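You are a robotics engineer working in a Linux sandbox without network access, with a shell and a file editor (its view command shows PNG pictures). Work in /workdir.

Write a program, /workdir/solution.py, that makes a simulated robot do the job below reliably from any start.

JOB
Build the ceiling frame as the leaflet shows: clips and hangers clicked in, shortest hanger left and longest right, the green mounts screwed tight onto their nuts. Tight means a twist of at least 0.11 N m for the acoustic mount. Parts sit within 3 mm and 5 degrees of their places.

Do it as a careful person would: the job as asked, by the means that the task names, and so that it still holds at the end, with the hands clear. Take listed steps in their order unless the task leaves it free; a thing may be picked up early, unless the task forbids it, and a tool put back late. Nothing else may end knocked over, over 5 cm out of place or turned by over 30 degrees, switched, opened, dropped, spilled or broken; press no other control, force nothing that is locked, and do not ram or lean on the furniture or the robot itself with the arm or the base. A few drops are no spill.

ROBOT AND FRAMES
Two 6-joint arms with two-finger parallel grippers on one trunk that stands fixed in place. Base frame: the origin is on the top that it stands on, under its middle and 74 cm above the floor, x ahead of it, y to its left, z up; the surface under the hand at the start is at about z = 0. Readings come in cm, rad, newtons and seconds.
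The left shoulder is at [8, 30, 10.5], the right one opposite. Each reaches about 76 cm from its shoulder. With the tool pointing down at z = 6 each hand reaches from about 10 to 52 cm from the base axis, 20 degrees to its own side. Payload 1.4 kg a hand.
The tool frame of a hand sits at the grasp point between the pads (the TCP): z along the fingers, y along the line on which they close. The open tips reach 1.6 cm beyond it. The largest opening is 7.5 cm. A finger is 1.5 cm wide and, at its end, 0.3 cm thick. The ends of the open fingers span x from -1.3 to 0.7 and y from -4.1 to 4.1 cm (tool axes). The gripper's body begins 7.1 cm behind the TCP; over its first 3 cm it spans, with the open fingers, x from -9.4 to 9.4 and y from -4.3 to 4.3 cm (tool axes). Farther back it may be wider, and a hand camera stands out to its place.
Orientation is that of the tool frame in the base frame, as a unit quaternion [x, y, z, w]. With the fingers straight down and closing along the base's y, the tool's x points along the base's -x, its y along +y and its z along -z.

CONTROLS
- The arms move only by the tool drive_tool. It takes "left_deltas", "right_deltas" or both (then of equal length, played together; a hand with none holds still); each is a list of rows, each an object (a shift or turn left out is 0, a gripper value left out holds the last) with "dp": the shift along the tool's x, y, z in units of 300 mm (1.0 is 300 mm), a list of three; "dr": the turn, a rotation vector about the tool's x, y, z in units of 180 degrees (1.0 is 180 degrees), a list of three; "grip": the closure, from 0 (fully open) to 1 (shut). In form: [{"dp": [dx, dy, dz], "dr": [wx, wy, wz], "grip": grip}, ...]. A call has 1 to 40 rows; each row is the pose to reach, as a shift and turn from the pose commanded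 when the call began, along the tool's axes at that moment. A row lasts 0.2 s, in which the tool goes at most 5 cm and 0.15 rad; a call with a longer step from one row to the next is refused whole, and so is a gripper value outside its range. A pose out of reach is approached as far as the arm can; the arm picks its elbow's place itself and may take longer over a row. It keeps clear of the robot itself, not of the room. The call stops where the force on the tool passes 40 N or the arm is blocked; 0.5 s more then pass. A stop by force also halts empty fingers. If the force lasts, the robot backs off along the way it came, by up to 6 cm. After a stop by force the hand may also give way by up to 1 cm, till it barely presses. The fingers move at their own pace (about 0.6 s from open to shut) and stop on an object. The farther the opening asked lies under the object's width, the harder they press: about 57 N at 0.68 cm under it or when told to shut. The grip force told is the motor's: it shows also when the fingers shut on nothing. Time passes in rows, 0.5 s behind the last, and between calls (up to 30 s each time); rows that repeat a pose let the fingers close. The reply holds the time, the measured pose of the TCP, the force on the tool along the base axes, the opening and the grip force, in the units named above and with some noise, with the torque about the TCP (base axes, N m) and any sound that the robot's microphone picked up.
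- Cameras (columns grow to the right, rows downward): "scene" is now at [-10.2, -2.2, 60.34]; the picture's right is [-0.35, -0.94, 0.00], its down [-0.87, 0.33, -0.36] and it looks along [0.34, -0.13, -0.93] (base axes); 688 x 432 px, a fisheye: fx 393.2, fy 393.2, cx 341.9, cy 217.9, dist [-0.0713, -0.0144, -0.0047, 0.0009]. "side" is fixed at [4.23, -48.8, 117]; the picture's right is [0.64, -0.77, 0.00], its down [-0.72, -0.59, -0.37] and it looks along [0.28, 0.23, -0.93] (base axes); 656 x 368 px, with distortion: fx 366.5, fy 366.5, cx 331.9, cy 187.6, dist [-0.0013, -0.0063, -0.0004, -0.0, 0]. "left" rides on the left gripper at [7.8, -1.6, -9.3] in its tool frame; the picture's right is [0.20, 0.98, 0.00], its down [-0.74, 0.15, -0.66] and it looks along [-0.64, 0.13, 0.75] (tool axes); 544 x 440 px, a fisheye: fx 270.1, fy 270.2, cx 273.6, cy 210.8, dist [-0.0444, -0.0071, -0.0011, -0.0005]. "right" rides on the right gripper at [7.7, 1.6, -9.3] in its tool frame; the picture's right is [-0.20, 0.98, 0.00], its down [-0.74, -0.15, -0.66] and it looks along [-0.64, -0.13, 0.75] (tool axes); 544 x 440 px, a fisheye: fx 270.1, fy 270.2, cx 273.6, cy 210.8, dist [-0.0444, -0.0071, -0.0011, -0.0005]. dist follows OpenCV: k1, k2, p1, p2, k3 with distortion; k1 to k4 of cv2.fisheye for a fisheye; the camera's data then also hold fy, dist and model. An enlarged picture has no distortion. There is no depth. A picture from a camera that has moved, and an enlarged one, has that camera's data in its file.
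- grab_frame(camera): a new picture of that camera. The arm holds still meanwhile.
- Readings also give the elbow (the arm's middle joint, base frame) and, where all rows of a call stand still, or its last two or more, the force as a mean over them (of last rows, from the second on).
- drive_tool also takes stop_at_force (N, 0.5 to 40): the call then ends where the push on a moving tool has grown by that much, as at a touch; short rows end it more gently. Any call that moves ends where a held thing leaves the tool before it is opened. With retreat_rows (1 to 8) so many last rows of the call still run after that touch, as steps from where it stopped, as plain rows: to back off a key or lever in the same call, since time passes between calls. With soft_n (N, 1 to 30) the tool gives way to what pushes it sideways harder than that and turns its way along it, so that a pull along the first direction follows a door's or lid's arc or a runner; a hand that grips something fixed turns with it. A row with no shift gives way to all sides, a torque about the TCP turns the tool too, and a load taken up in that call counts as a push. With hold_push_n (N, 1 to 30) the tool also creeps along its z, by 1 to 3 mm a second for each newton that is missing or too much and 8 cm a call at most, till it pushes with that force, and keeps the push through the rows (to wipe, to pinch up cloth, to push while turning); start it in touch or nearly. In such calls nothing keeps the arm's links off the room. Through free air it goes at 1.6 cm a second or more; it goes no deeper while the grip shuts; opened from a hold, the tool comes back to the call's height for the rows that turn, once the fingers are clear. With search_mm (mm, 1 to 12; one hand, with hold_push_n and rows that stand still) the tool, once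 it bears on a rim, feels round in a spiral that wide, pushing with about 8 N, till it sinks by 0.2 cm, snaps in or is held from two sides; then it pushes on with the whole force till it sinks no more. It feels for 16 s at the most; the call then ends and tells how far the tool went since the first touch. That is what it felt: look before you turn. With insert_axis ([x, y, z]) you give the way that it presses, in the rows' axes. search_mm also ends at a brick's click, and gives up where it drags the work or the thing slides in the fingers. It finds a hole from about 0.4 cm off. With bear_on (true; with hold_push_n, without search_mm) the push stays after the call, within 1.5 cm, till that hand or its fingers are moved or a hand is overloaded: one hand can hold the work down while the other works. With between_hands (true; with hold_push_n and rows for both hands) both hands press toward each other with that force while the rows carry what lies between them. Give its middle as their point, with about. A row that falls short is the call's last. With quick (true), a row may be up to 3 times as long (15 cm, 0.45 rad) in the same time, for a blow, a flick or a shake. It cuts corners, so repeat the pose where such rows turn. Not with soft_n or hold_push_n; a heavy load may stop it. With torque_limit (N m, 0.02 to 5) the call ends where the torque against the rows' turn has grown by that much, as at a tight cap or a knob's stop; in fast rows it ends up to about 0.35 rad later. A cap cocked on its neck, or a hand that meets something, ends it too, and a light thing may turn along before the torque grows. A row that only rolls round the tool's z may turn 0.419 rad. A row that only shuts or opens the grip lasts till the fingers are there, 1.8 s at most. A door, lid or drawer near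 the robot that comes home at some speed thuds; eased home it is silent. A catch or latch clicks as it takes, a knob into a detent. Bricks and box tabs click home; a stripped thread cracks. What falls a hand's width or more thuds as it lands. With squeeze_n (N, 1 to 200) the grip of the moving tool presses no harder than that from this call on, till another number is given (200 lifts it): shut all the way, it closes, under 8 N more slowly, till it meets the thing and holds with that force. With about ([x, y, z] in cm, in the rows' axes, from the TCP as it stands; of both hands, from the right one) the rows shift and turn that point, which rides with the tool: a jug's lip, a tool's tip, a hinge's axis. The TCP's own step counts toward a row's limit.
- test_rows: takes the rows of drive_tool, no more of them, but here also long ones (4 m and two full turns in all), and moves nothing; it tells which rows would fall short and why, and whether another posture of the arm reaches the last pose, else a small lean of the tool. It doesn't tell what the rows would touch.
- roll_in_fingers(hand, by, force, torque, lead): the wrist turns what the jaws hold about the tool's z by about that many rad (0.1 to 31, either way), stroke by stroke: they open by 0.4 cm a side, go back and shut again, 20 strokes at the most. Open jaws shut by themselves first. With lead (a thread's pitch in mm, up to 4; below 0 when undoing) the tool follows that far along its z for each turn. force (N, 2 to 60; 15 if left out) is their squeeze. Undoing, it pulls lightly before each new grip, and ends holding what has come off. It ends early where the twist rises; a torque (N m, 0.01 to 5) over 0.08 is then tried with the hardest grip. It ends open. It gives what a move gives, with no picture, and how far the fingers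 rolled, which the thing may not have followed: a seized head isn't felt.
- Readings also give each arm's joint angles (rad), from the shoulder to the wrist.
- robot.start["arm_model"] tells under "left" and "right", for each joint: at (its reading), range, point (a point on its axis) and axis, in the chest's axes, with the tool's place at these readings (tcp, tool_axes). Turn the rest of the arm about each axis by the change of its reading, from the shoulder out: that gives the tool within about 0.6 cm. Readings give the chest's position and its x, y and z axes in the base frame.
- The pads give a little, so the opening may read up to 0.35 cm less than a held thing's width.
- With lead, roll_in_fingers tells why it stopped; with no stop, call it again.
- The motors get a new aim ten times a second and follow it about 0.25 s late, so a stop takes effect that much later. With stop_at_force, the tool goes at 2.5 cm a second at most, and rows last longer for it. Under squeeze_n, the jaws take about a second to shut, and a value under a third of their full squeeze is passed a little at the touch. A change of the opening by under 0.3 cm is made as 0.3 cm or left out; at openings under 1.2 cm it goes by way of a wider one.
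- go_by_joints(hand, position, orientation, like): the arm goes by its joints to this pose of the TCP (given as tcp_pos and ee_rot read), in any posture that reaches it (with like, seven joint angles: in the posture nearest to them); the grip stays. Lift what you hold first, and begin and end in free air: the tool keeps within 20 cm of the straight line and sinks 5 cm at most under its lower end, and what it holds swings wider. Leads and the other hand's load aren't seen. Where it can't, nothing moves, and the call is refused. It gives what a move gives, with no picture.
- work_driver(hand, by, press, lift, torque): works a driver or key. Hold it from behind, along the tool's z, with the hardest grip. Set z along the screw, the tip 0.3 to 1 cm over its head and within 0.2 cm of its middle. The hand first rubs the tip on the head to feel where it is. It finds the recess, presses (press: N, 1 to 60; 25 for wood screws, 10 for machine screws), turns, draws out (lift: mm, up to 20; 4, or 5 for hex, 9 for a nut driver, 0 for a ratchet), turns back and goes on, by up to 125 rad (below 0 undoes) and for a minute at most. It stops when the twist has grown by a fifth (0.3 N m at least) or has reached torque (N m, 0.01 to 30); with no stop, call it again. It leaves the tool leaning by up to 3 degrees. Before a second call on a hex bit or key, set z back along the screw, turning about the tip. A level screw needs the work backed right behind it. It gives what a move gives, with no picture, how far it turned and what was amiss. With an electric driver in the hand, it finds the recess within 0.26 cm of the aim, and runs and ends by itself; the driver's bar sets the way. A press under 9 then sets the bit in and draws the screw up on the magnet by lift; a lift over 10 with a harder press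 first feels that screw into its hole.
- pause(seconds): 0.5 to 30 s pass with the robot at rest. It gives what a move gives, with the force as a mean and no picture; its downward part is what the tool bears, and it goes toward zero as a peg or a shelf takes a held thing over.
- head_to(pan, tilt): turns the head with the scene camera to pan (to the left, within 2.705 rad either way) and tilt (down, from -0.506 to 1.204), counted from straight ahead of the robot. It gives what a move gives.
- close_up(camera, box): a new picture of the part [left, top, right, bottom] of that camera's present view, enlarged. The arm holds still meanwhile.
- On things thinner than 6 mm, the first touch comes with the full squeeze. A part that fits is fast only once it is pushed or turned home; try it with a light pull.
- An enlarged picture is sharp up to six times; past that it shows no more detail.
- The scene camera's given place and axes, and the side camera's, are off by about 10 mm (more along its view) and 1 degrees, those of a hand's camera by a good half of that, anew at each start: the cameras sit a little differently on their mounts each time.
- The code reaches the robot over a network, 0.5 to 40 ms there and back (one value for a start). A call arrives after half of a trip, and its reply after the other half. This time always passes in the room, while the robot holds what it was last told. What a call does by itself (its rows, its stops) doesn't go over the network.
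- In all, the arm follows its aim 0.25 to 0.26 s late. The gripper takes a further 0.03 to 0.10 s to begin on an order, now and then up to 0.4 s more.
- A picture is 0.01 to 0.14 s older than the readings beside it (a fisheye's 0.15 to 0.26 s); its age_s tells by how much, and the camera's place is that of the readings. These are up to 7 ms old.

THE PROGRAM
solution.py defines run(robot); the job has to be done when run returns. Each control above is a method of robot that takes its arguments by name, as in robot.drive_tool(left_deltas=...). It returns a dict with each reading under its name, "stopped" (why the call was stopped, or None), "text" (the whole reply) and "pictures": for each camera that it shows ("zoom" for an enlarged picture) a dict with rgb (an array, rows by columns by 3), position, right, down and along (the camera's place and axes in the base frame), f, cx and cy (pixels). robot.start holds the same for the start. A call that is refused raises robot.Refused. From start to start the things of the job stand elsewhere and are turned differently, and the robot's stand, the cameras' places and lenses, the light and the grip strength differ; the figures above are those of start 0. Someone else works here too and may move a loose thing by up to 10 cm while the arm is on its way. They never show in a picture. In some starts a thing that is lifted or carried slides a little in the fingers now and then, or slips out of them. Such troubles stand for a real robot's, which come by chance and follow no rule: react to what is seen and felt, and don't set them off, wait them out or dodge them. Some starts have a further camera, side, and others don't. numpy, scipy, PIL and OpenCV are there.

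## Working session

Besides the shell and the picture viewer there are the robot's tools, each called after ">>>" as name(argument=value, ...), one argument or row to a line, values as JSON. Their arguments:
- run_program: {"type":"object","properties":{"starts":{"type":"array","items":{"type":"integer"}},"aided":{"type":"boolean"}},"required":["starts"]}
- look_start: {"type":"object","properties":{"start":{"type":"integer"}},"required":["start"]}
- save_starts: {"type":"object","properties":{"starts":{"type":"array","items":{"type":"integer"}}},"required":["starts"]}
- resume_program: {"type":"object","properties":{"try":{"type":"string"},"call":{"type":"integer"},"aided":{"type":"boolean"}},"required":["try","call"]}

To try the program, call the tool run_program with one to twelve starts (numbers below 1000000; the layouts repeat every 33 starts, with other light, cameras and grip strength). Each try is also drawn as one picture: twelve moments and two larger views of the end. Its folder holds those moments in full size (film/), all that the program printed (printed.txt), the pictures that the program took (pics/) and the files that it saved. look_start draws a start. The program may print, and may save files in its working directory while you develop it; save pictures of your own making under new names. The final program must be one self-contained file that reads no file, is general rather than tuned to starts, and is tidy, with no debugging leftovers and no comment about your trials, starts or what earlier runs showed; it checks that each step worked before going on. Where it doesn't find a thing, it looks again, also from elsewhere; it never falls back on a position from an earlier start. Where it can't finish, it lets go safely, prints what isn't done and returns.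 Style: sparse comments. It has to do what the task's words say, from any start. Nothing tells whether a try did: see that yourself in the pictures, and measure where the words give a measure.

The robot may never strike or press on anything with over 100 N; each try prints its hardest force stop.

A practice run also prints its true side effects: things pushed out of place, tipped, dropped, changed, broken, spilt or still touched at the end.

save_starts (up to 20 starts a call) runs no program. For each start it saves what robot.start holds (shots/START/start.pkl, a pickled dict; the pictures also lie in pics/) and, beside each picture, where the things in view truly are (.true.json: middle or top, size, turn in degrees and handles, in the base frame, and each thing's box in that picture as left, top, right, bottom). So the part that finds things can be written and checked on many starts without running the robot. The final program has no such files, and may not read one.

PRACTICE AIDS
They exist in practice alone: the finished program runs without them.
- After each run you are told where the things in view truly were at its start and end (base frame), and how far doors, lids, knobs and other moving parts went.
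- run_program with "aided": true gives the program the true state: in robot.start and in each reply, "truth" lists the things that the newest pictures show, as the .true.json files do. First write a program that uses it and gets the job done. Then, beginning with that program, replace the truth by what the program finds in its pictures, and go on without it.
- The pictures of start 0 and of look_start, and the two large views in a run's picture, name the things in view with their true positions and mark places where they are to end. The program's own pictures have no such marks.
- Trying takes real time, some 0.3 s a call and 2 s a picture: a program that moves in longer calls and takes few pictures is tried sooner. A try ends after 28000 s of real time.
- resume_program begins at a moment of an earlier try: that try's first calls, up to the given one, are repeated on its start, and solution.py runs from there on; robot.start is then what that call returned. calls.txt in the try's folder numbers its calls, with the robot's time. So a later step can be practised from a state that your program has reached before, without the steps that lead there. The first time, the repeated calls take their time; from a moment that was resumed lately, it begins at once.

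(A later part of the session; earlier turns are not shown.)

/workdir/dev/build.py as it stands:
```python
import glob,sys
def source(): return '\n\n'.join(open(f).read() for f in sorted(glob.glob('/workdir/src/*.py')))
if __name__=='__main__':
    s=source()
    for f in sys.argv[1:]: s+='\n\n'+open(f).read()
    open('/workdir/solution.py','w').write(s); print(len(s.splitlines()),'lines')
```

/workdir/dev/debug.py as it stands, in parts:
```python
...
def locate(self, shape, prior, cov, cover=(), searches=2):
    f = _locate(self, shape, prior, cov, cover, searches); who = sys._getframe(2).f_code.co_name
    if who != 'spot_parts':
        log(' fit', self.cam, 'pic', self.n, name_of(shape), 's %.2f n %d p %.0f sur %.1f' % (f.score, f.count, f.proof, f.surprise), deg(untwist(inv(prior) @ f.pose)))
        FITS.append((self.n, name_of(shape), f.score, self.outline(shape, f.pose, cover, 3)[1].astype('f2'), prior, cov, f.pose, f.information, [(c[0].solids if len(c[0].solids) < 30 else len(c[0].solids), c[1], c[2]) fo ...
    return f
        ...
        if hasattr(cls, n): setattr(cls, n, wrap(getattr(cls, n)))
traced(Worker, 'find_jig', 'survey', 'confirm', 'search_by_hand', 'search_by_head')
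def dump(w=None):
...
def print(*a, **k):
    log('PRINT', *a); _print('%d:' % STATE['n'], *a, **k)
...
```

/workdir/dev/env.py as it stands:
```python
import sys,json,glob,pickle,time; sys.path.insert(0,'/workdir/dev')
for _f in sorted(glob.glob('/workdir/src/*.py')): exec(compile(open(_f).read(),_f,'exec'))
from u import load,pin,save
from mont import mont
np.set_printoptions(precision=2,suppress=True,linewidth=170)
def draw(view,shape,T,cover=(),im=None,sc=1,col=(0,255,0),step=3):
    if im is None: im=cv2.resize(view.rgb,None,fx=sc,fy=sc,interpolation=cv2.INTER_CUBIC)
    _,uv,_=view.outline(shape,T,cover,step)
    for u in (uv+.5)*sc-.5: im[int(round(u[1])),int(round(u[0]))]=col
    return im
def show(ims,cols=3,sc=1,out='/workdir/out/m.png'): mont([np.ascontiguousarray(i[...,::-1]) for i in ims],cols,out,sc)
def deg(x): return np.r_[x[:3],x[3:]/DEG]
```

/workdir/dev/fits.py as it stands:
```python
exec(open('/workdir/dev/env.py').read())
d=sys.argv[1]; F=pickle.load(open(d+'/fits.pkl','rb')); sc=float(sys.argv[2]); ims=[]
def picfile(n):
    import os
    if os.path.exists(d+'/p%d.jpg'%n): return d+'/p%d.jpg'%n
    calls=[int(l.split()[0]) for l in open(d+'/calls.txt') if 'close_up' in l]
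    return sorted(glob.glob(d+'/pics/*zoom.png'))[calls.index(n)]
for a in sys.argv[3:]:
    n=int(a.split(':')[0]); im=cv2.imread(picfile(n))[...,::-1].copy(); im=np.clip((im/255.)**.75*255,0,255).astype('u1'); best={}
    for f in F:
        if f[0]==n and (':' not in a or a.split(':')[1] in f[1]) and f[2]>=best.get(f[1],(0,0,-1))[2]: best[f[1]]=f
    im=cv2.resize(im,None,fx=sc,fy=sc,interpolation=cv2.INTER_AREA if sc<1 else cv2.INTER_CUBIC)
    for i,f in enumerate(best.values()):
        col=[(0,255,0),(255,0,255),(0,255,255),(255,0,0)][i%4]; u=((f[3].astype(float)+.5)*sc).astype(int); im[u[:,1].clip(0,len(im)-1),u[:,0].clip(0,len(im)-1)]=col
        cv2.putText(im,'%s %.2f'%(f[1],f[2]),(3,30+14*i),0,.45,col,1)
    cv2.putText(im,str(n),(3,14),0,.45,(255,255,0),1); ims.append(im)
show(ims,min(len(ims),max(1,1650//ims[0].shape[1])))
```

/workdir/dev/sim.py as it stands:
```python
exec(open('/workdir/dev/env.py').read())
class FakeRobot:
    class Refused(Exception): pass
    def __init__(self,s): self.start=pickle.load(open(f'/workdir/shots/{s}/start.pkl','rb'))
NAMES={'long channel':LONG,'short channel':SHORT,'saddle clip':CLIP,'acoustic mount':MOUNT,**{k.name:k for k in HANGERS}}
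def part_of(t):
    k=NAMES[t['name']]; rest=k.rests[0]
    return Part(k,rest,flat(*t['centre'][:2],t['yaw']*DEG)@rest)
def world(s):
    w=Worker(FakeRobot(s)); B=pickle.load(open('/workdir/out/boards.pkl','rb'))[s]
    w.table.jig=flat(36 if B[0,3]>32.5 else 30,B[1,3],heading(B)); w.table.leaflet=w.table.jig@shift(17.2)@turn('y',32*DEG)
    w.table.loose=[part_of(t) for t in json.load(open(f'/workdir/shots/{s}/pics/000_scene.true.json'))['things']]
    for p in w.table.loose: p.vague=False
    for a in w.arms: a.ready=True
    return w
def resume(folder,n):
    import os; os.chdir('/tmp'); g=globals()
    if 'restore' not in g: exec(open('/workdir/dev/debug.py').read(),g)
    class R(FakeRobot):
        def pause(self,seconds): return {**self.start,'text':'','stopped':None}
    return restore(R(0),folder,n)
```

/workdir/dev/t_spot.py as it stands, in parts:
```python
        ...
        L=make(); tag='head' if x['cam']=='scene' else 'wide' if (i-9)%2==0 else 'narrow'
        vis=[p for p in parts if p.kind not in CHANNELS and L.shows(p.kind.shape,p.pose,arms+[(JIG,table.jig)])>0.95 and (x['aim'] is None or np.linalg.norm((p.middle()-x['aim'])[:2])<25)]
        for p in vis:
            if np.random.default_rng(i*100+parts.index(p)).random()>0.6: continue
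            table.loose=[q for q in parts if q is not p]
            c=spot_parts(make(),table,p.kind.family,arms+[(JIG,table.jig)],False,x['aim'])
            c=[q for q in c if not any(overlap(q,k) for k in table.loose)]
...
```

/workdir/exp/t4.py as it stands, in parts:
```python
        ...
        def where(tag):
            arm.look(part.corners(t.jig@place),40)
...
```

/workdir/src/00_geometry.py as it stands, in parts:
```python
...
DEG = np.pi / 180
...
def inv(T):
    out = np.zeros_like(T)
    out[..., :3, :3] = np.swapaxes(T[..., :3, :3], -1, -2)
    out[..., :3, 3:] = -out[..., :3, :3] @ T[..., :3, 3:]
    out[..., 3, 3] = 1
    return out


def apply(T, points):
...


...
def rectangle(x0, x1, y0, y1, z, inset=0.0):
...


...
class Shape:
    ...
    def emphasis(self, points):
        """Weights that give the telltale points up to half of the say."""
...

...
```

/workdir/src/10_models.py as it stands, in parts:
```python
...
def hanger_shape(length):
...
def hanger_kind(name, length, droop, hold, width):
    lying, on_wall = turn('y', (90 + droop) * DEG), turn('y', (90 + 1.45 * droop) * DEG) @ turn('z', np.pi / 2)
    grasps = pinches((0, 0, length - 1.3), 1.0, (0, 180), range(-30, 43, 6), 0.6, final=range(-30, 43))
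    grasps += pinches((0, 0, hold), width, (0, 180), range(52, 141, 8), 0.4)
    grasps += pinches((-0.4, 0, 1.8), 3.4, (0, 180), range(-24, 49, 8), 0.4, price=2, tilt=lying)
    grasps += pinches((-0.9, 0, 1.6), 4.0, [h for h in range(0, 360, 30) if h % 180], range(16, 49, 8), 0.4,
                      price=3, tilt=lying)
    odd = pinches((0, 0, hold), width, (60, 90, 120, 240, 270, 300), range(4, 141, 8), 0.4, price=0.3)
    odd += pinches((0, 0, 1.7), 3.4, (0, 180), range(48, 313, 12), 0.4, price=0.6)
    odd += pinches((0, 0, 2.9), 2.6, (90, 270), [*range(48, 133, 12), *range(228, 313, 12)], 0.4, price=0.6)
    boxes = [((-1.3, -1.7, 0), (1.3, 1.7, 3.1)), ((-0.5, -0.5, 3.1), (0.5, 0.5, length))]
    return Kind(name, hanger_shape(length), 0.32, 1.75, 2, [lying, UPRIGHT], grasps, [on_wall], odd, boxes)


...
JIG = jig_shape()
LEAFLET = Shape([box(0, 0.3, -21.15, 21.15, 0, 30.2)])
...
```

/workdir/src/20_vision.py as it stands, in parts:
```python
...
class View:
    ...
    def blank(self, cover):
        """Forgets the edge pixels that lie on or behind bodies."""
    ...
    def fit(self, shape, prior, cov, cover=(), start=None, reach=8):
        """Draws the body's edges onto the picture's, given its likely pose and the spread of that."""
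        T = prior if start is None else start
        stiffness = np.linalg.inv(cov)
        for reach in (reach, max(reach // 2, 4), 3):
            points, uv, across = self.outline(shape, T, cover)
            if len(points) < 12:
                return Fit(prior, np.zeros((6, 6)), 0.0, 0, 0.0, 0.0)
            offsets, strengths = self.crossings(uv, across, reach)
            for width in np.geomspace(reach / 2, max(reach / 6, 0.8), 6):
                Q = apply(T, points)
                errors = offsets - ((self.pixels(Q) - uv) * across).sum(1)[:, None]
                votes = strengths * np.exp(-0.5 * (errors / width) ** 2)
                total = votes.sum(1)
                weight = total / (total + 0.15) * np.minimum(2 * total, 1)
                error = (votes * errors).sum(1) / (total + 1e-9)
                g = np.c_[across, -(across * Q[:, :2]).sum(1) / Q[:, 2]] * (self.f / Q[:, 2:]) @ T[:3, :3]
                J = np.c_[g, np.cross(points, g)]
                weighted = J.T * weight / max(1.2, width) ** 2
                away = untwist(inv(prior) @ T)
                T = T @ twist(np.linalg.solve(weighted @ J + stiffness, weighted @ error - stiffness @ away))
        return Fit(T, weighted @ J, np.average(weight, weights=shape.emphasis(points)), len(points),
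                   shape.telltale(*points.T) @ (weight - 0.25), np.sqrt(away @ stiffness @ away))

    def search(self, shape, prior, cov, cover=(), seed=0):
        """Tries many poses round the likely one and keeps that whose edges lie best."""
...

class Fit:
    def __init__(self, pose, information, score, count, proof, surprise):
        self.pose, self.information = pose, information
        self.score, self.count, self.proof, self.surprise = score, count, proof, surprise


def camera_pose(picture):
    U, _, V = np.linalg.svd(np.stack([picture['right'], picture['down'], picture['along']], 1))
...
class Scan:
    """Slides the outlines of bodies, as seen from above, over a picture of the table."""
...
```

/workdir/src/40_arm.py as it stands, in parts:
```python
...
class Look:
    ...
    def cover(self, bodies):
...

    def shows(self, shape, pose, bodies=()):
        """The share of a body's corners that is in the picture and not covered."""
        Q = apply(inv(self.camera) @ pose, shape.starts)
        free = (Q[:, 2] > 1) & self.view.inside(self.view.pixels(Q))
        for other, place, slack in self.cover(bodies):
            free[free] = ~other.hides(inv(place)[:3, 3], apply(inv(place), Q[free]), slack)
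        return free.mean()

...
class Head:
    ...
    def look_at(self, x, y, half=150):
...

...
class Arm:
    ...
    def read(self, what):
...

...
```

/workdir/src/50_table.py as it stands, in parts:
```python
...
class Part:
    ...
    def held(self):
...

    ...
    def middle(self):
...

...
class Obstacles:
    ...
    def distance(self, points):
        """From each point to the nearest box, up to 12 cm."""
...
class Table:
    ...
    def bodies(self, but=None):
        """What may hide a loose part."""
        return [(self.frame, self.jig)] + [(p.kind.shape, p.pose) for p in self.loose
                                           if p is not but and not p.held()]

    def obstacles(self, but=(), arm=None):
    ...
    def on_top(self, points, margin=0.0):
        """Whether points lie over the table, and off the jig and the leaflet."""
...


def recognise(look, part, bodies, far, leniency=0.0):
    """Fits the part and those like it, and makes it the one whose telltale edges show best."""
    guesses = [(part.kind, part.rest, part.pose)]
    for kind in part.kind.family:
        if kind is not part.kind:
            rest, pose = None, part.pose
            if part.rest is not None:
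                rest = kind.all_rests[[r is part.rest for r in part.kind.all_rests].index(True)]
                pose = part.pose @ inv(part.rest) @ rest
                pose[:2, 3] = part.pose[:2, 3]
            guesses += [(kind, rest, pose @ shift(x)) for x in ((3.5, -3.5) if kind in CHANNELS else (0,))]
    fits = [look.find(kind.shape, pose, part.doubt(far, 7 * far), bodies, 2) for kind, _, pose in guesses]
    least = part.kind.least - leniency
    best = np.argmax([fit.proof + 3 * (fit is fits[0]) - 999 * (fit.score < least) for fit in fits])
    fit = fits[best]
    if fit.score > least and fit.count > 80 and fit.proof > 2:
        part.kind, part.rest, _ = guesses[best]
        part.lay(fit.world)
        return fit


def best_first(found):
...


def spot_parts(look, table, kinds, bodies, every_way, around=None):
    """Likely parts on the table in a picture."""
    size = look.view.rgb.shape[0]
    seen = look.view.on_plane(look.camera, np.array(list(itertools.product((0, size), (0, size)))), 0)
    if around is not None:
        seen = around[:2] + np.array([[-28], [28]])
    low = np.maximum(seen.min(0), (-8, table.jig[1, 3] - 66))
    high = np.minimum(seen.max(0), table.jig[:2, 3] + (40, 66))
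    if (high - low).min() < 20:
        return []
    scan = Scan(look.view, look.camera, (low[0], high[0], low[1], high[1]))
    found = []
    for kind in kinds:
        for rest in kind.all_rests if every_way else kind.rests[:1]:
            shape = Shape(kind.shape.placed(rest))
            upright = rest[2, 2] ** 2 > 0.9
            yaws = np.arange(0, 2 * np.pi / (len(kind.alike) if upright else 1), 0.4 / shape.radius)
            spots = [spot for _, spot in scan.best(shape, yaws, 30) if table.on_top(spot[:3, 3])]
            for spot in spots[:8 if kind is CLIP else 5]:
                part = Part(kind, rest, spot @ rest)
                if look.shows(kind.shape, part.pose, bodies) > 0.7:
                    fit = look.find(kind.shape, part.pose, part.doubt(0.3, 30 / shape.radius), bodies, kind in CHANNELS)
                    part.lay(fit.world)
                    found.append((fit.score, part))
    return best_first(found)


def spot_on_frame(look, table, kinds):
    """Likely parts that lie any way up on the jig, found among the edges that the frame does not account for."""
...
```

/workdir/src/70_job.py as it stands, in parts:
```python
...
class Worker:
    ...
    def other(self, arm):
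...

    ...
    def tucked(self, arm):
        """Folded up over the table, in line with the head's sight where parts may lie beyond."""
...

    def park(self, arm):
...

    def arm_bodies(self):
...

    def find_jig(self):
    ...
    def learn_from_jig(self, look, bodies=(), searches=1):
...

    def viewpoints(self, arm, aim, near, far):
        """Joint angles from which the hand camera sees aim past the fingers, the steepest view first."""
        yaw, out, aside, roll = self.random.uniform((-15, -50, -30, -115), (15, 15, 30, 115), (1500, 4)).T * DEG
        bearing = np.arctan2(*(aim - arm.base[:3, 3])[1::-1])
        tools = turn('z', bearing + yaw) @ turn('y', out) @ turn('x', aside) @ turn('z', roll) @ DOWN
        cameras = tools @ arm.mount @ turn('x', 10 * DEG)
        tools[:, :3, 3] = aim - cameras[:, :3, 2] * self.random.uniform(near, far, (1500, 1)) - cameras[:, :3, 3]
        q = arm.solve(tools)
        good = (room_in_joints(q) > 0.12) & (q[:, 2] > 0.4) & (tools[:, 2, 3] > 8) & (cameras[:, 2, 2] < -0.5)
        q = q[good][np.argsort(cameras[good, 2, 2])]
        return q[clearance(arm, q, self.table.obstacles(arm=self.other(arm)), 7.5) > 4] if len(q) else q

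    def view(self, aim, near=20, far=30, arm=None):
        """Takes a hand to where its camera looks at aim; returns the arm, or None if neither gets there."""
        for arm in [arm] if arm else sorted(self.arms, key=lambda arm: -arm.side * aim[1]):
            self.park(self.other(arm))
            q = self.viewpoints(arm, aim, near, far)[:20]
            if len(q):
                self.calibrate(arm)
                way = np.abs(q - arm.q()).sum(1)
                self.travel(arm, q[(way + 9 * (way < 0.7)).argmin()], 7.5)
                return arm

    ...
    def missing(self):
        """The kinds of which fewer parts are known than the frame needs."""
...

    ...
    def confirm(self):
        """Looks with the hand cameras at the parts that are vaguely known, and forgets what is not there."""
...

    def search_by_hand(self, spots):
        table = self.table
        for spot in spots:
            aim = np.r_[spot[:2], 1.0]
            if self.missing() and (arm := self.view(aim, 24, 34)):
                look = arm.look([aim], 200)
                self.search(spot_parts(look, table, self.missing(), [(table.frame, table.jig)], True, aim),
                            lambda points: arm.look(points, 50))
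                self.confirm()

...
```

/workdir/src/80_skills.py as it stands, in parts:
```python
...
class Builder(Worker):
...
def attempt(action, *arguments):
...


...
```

```bash
cd /workdir && python3 dev/fits.py runs/034_start38 0.55 110:hanger 111:hanger 123:hanger 161:hanger 684:hanger 686:hanger 701:hanger 703:hanger 787:hanger 875:hanger && grep -E "^ *(68[0-9]|70[0-9]) " runs/034_start38/log.txt | grep -v " \. " | cut -c1-140
```

```text
 680  934.3  fit left pic 680 long hanger s 0.46 n 357 p 26 sur 1.6 [-0.24 -0.08 -0.2   0.32 -0.05 -0.37]
 680  934.3  fit left pic 680 short hanger s 0.35 n 310 p 3 sur 4.7 [-0.42 -0.12 -0.12 -0.16  3.87 -0.18]
 680  934.3  fit left pic 680 medium hanger s 0.37 n 332 p 20 sur 1.6 [-0.27 -0.15 -0.03 -1.07 -0.29 -0.15]
 682  937.2  fit left pic 682 medium hanger s 0.39 n 410 p 6 sur 1.9 [-0.25 -0.41  0.14 -0.12  0.2   0.94]
 682  937.2  fit left pic 682 short hanger s 0.33 n 391 p -7 sur 1.8 [-0.23 -0.42  0.14 -0.42  0.19  0.9 ]
 682  937.2  fit left pic 682 long hanger s 0.28 n 427 p -6 sur 1.8 [-0.01 -0.4   0.13  0.31 -0.52  0.97]
 684  942.6  fit left pic 684 medium hanger s 0.22 n 96 p -1 sur 3.9 [ 0.38 -1.92  0.42  0.81 -0.81 -0.23]
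 684  942.6  fit left pic 684 short hanger s 0.39 n 172 p 3 sur 2.5 [ 0.34 -0.71  0.45  0.23 -1.13 -0.63]
 684  942.6  fit left pic 684 long hanger s 0.21 n 241 p 2 sur 0.4 [ 0.01 -0.19  0.05 -0.39 -0.16 -0.13]
 686  944.3  fit left pic 686 medium hanger s 0.30 n 191 p 3 sur 1.5 [-0.06 -0.73  0.3   0.71 -0.12  0.03]
 686  944.3  fit left pic 686 short hanger s 0.30 n 190 p 3 sur 1.6 [-0.1  -0.75  0.29  0.55  0.21  0.16]
 686  944.3  fit left pic 686 long hanger s 0.13 n 197 p 0 sur 1.7 [ 0.08 -0.62  0.21  0.85 -0.82 -0.25]
 686  944.3 > search_by_hand 
 689  950.4  fit left pic 689 medium hanger s 0.11 n 272 p -14 sur 1.8 [ 0.27 -0.43 -0.01 -0.3   0.88 -0.88]
 689  950.4  fit left pic 689 short hanger s 0.11 n 254 p -14 sur 1.6 [ 0.25 -0.34 -0.04 -0.25  0.76 -0.5 ]
 689  950.4  fit left pic 689 long hanger s 0.07 n 296 p -27 sur 2.6 [ 0.38  0.59 -0.19 -0.63  0.52 -0.16]
 701  966.2  fit left pic 701 short hanger s 0.39 n 516 p -2 sur 2.2 [-0.43  0.2   0.09 -0.83  0.09  0.25]
 701  966.2  fit left pic 701 short hanger s 0.41 n 519 p 10 sur 1.5 [-0.23  0.43  0.62  0.7  -0.73 -0.07]
 703  968.1  fit left pic 703 short hanger s 0.40 n 507 p 1 sur 2.0 [-0.42  0.05  0.08  0.52  0.28  0.24]
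 703  968.1  fit left pic 703 short hanger s 0.40 n 499 p 12 sur 1.8 [-0.13  0.34  0.82  2.58 -1.2  -0.45]
 707  973.0  fit left pic 707 short hanger s 0.43 n 637 p 0 sur 1.1 [-0.04  0.16 -0.02  1.11  0.28  0.32]
 707  973.0  fit left pic 707 short hanger s 0.44 n 637 p 0 sur 0.3 [-0.04  0.16 -0.02  1.1   0.26  0.32]
 708  975.0 HOP short hanger left [41.2 74.3  1.3] lean 42 to [ 36.4 -17.8   2.2] lean 42 w 1.0 spot cost 10.7
 708  975.0 > put_down left  
```

View /workdir/out/m.png

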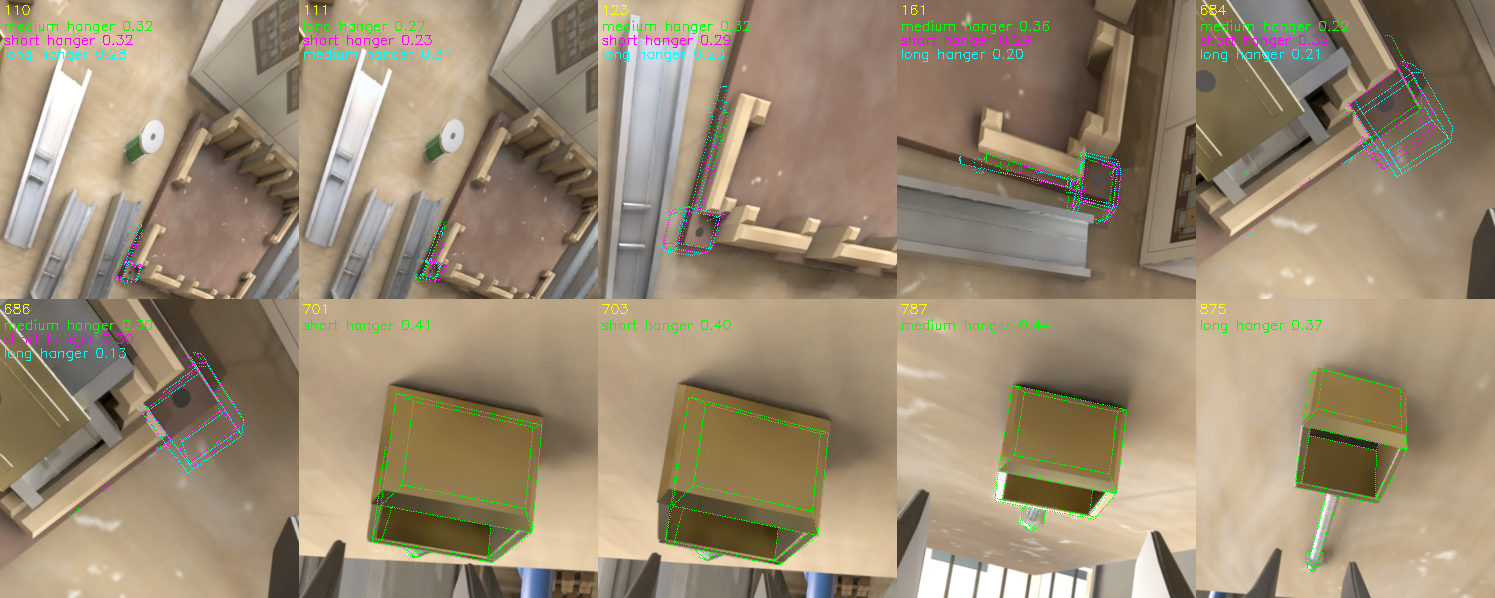

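```bash
cd /workdir && cp -r src /tmp/src_bak2 && python3 - <<'EOF'
def sub(p, a, b):
    s=open(p).read(); assert s.count(a)==1,(p,a,s.count(a)); open(p,'w').write(s.replace(a,b))
sub('src/20_vision.py','''                return Fit(prior, np.zeros((6, 6)), 0.0, 0, 0.0, 0.0)''','''                return Fit(prior, np.zeros((6, 6)))''')
sub('src/20_vision.py','''        return Fit(T, weighted @ J, np.average(weight, weights=shape.emphasis(points)), len(points),
                   shape.telltale(*points.T) @ (weight - 0.25), np.sqrt(away @ stiffness @ away))''',
'''        marks = shape.telltale(*points.T)
        return Fit(T, weighted @ J, len(points), np.average(weight, weights=shape.emphasis(points)),
                   np.average(weight, weights=(marks == 0) + 1e-3), marks @ (weight - 0.25),
                   np.sqrt(away @ stiffness @ away))''')
sub('src/20_vision.py','''class Fit:
    def __init__(self, pose, information, score, count, proof, surprise):
        self.pose, self.information = pose, information
        self.score, self.count, self.proof, self.surprise = score, count, proof, surprise''',
'''class Fit:
    """How well the picture bears out all edge points (score), the plain ones, and the telltale ones (proof)."""

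    def __init__(self, pose, information, count=0, score=0.0, plain=0.0, proof=0.0, surprise=0.0):
        self.pose, self.information, self.count = pose, information, count
        self.score, self.plain, self.proof, self.surprise = score, plain, proof, surprise
        self.world = None''')
sub('src/40_arm.py','''    def shows(self, shape, pose, bodies=()):
        """The share of a body's corners that is in the picture and not covered."""
        Q = apply(inv(self.camera) @ pose, shape.starts)''','''    def sees(self, points, bodies=()):
        """Which points are in the picture and not covered."""
        Q = apply(inv(self.camera), points)''')
sub('src/40_arm.py','''        return free.mean()''','''        return free''')
sub('src/10_models.py','hanger_shape(length), 0.32,','hanger_shape(length), 0.34,')
sub('src/50_table.py','''    best = np.argmax([fit.proof + 3 * (fit is fits[0]) - 999 * (fit.score < least) for fit in fits])
    fit = fits[best]
    if fit.score > least and fit.count > 80 and fit.proof > 2:''','''    good = [min(fit.score, fit.plain) > least for fit in fits]
    best = np.argmax([fit.proof + 3 * (fit is fits[0]) for fit in fits] + 999 * np.array(good))
    fit = fits[best]
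    if good[best] and fit.count > 80 and fit.proof > 2:''')
sub('src/50_table.py','''    scan = Scan(look.view, look.camera, (low[0], high[0], low[1], high[1]))
    found = []''','''    look.view.blank(look.cover(bodies))
    scan = Scan(look.view, look.camera, (low[0], high[0], low[1], high[1]))
    found = []''')
sub('src/50_table.py','''look.shows(kind.shape, part.pose, bodies) > 0.7:''','''look.sees(apply(part.pose, kind.shape.starts), bodies).mean() > 0.6:''')
sub('src/50_table.py','''                    found.append((fit.score, part))
    return best_first(found)''','''                    found.append((min(fit.score, fit.plain + 0.05), part))
    return best_first(found)''')
sub('src/50_table.py','''        return [(self.frame, self.jig)] + [(p.kind.shape, p.pose) for p in self.loose
                                           if p is not but and not p.held()]''','''        return [(self.frame, self.jig), (LEAFLET, self.leaflet)] + [
            (part.kind.shape, part.pose) for part in self.loose if part is not but and not part.held()]''')
sub('src/50_table.py','''def recognise(look''','''class Hunt:
    """How likely a missing part is to lie at each point of a grid over the table and the jig."""

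    def __init__(self, table, near, every_way):
        self.every_way = every_way
        cells = np.array(list(itertools.product(np.arange(-39, 36, 3.0), np.arange(-60, 61, 3.0), [1])))
        self.on_jig = (np.abs(cells[:, :2]) < (13.5, 17)).all(1)
        self.cells = apply(table.jig, cells) + np.outer(self.on_jig, (0, 0, 4))
        free = table.on_top(self.cells) & (table.obstacles().distance(self.cells) > 1)
        self.chance = 1.0 * np.where(self.on_jig, every_way, free)
        if near is not None:
            self.chance /= 1 + (np.linalg.norm((self.cells - near)[:, :2], axis=1) / 12) ** 3
        apart = np.linalg.norm(self.cells[:, None] - self.cells, axis=2)
        self.nearness = np.exp(-(apart / 9) ** 2) * (self.on_jig[:, None] == self.on_jig)

    def next_aim(self):
        best = (self.nearness @ self.chance).argmax()
        self.chance *= 1 - 0.5 * self.nearness[best]
        return self.cells[best], self.on_jig[best]

    def rule_out(self, look, bodies, on_jig, reach, factor):
        seen = np.all([look.sees(self.cells + corner, bodies) for corner in rectangle(-2, 2, -2, 2, 0)], 0)
        seen &= np.linalg.norm(self.cells - look.camera[:3, 3], axis=1) < reach
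        self.chance[seen & (self.on_jig == on_jig)] *= factor


def recognise(look''')
s=open('src/70_job.py').read()
i=s.index('    def search_by_hand(self, spots):')
s=s[:i]+'''    def search_by_hand(self, hunt):
        table = self.table
        aim, on_jig = hunt.next_aim()
        if arm := self.view(aim, 24, 36):
            look = arm.look([aim], 130 if on_jig else 150)
            if on_jig:
                self.learn_from_jig(look, searches=2)
                candidates = spot_on_frame(look, table, self.missing())
            else:
                candidates = spot_parts(look, table, self.missing(), table.bodies(), hunt.every_way, aim)
            hunt.rule_out(look, table.bodies(), on_jig, 42, 0.4 if on_jig else 0.15)
            self.search(candidates, lambda points: arm.look(points, 50))
            self.confirm()

    def search_by_head(self, hunt, tiles):
        table = self.table
        for arm in self.arms:
            self.park(arm)
        for tile in tiles:
            if self.missing():
                look, arms = self.head.look_at(*tile), self.arm_bodies()
                if len(self.head.calibration.poses) < 6:
                    self.learn_from_jig(look, arms)
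                hunt.rule_out(look, arms + table.bodies(), False, 110, 0.3)
                self.search(spot_parts(look, table, self.missing(), arms + table.bodies(), hunt.every_way),
                            self.head.zoom, arms)
        self.confirm()

    def survey(self, near=None):
        """Looks over the table and the jig, from the place near outward, till no part is missing."""
        hunt, self.surveyed = Hunt(self.table, near, self.surveyed), True
        x, y = self.table.jig[:2, 3]
        tiles = [(x - 8, y)] + [(u, y + v) for v in (22, 48, -22, -48) for u in (18, 50)]
        if near is not None:
            tiles = [near[:2]] + sorted(tiles, key=lambda tile: np.linalg.norm(tile - near[:2]))
        self.confirm()
        for number in range(30):
            if self.missing() and number == (0 if near is None else 3):
                attempt(self.search_by_head, hunt, tiles)
            if self.missing():
                attempt(self.search_by_hand, hunt)
'''
open('src/70_job.py','w').write(s)
EOF
cat > /tmp/t_view.py <<'EOF'
exec(open('/workdir/dev/sim.py').read())
for s in (8,13,29):
    w=world(s); w.table.loose=[]
    for a in w.arms:
        q=w.tucked(a); a.q=(lambda q=q:q)
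    h=Hunt(w.table,None,True); bad=[]
    t0=time.time()
    for c,ch in list(zip(h.cells,h.chance))[::2]:
        if ch and c[0]<30 and not any(len(w.viewpoints(a,c,24,36)) for a in sorted(w.arms,key=lambda a:-a.side*c[1])): bad.append(c[:2].round())
    print(s,w.table.jig[:2,3],len(bad),(h.chance>0).sum(),time.time()-t0); print(' '.join('%d,%d'%tuple(b) for b in bad))
EOF
python3 /tmp/t_view.py
```

```text
8 [36.   23.14] 22 857 6.111964702606201
-3,-37 -3,-31 -3,-25 -3,-19 -3,17 -3,23 -3,29 -3,35 -3,41 0,-34 0,-28 0,-16 0,14 0,20 0,26 0,32 0,38 0,44 6,44 12,38 12,44 15,41
13 [ 36.   -27.04] 20 871 5.9651103019714355
-3,-39 -3,-33 -3,-27 -3,-21 -3,-15 -3,21 -3,27 -2,33 0,-42 0,-36 0,-30 0,-24 0,-18 0,12 0,18 0,24 3,-45 6,-42 9,-45 12,-42
29 [30.    9.54] 27 769 5.419183015823364
-4,-38 -4,-32 -3,-26 -3,-20 -3,-8 -3,16 -3,22 -3,28 -3,34 -3,40 -1,-41 -1,-35 0,-29 0,-23 0,-17 0,19 0,25 0,31 0,37 0,43 2,-44 3,-14 6,43 8,-44 11,-41 12,43 14,-38
```

```bash
cd /workdir && python3 - <<'EOF'
def sub(p, a, b):
    s=open(p).read(); assert s.count(a)==1,(p,a,s.count(a)); open(p,'w').write(s.replace(a,b))
sub('src/70_job.py','''    def viewpoints(self, arm, aim, near, far):''','''    def viewpoints(self, arm, aim, near, far, swing=15):''')
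sub('src/70_job.py','''        yaw, out, aside, roll = self.random.uniform((-15, -50, -30, -115), (15, 15, 30, 115), (1500, 4)).T * DEG''','''        yaw, out, aside, roll = self.random.uniform((-swing, -50, -30, -115), (swing, 15, 30, 115), (1500, 4)).T * DEG''')
sub('src/70_job.py','''        for arm in [arm] if arm else sorted(self.arms, key=lambda arm: -arm.side * aim[1]):
            self.park(self.other(arm))
            q = self.viewpoints(arm, aim, near, far)[:20]''','''        for swing, arm in itertools.product((15, 150), sorted(self.arms, key=lambda arm: -arm.side * aim[1])):
            self.park(self.other(arm))
            q = self.viewpoints(arm, aim, near, far + swing // 25, swing)[:20]''')
sub('src/70_job.py','''    def view(self, aim, near=20, far=30, arm=None):''','''    def view(self, aim, near, far):''')
EOF
sed -i 's/w.viewpoints(a,c,24,36)) for a in/w.viewpoints(a,c,24,36+sw\/\/25,sw)) for sw in (15,150) for a in/' /tmp/t_view.py; python3 /tmp/t_view.py; grep -n "self.view(" src/*.py
```

```text
8 [36.   23.14] 17 857 7.000264644622803
-3,-37 -3,-31 -3,-25 -3,-19 -3,23 -3,29 -3,35 -3,41 0,-34 0,-28 0,-16 0,20 0,32 0,38 3,17 6,44 15,41
13 [ 36.   -27.04] 16 871 6.862681150436401
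-3,-39 -3,-33 -3,-27 -3,-21 -3,-15 -3,15 -3,21 -3,27 -2,33 0,-42 0,-36 0,-30 0,-18 0,12 3,-45 6,-42
29 [30.    9.54] 21 769 6.216702699661255
-4,-38 -4,-32 -3,-26 -3,-20 -3,16 -3,22 -3,28 -3,34 -3,40 -1,-41 -1,-35 0,-29 0,-23 0,31 0,37 0,43 2,-44 6,43 8,-44 11,-41 12,43
src/70_job.py:147:                arm = self.view(first.middle(), far, far + 10)
src/70_job.py:159:        if arm := self.view(aim, 24, 36):
```

```bash
cd /workdir && python3 - <<'EOF'
def sub(p, a, b):
    s=open(p).read(); assert s.count(a)==1,(p,a,s.count(a)); open(p,'w').write(s.replace(a,b))
sub('src/70_job.py','''        for swing, arm in itertools.product((15, 150), sorted(self.arms, key=lambda arm: -arm.side * aim[1])):
            self.park(self.other(arm))
            q = self.viewpoints(arm, aim, near, far + swing // 25, swing)[:20]''','''        nearer_first = sorted(self.arms, key=lambda arm: -arm.side * aim[1])
        for (swing, farther), arm in itertools.product(((15, 0), (150, 6)), nearer_first):
            self.park(self.other(arm))
            q = self.viewpoints(arm, aim, near, far + farther, swing)[:20]''')
sub('dev/t_spot.py',"L.shows(p.kind.shape,p.pose,arms+[(JIG,table.jig)])>0.95","L.sees(apply(p.pose,p.kind.shape.starts),arms+[(JIG,table.jig)]).mean()>0.95 and tag!='wide'")
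sub('dev/t_spot.py',"p.kind.family,arms+[(JIG,table.jig)],False","p.kind.family,arms+table.bodies(),False")
sub('dev/t_spot.py',"if np.random.default_rng(i*100+parts.index(p)).random()>0.6: continue","pass")
EOF
(python3 dev/t_spot.py runs/036_start29 runs/036_start44 > /tmp/a.txt 2>&1 &) ; python3 dev/t_spot.py runs/036_start41 runs/036_start46 > /tmp/b.txt 2>&1; sleep 8; cat /tmp/a.txt /tmp/b.txt
```

```text
runs/036_start29 16
 miss narrow 63 long hanger [ 3.7 54.9] dist 50
('head', 'clip') 11 recall 1.00 false 0.9
('head', 'hanger') 5 recall 1.00 false 3.0
('head', 'mount') 6 recall 1.00 false 1.7
('narrow', 'clip') 7 recall 1.00 false 0.9
('narrow', 'hanger') 5 recall 0.80 false 0.6
('narrow', 'mount') 1 recall 1.00 false 1.0
time 12.120299100875854
runs/036_start44 16
 miss narrow 64 long hanger [14.4 47.1] dist 44
('head', 'clip') 6 recall 1.00 false 0.2
('head', 'hanger') 4 recall 1.00 false 1.2
('head', 'mount') 8 recall 1.00 false 1.2
('narrow', 'clip') 7 recall 1.00 false 0.3
('narrow', 'hanger') 4 recall 0.75 false 0.0
('narrow', 'mount') 3 recall 1.00 false 0.7
time 9.856843709945679
runs/036_start41 16
 miss head 9 medium hanger [50.5 69.6] dist 106
('head', 'clip') 16 recall 1.00 false 1.0
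('head', 'hanger') 4 recall 0.75 false 2.2
('head', 'mount') 7 recall 1.00 false 1.3
('narrow', 'clip') 6 recall 1.00 false 0.0
('narrow', 'hanger') 3 recall 1.00 false 1.0
('narrow', 'mount') 3 recall 1.00 false 1.0
time 12.32194709777832
runs/036_start46 16
('head', 'hanger') 8 recall 1.00 false 0.6
('head', 'mount') 4 recall 1.00 false 1.5
('narrow', 'clip') 12 recall 1.00 false 1.1
('narrow', 'hanger') 3 recall 1.00 false 0.3
('narrow', 'mount') 2 recall 1.00 false 1.0
time 11.384580373764038
```

```bash
cd /workdir && sed -i 's/False, 110, 0.3)/False, 100, 0.3)/' src/70_job.py && sed -i "s/traced(Worker, 'find_jig', 'survey', 'confirm', 'search_by_hand', 'search_by_head')/traced(Worker, 'find_jig', 'survey', 'search_by_hand', 'search_by_head')/; s/'s %.2f n %d p %.0f sur %.1f' % (f.score, f.count/'s %.2f %.2f n %d p %.0f sur %.1f' % (f.score, f.plain, f.count/" dev/debug.py && cat > exp/t10.py <<'EOF'
def _run(robot):
    w = Builder(robot)
    w.find_jig()
    attempt(w.survey)
    truth = [t for t in robot.start.get('truth', [])]
    names = {'saddle clip': 'clip', 'acoustic mount': 'mount'}
    odd = ['%s(%.0f,%.0f)' % (p.kind.name, *p.middle()[:2]) for p in w.table.loose
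           if not any(names.get(t['name'], t['name']) == p.kind.name and np.linalg.norm(p.middle()[:2] - t['centre'][:2]) < 4 for t in truth)]
    print('missing', [k.name for k in w.missing()], 'not in truth', odd)
EOF
python3 dev/build.py dev/debug.py exp/t10.py
cat > dev/mon.sh <<'EOF'
#!/bin/bash
while true; do echo "$(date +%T) $(free -m | awk '/Mem/{print $3}') $(ps -eo rss,pcpu,comm --sort=-rss | awk '/python/{printf "%d/%d ", $1/1024, $2}')"; sleep 30; done
EOF
chmod +x dev/mon.sh; nohup setsid dev/mon.sh > /tmp/mon.txt 2>&1 &
sleep 1; cat /tmp/mon.txt
```

```text
2033 lines
nohup: failed to run command 'setsid': No such file or directory
```

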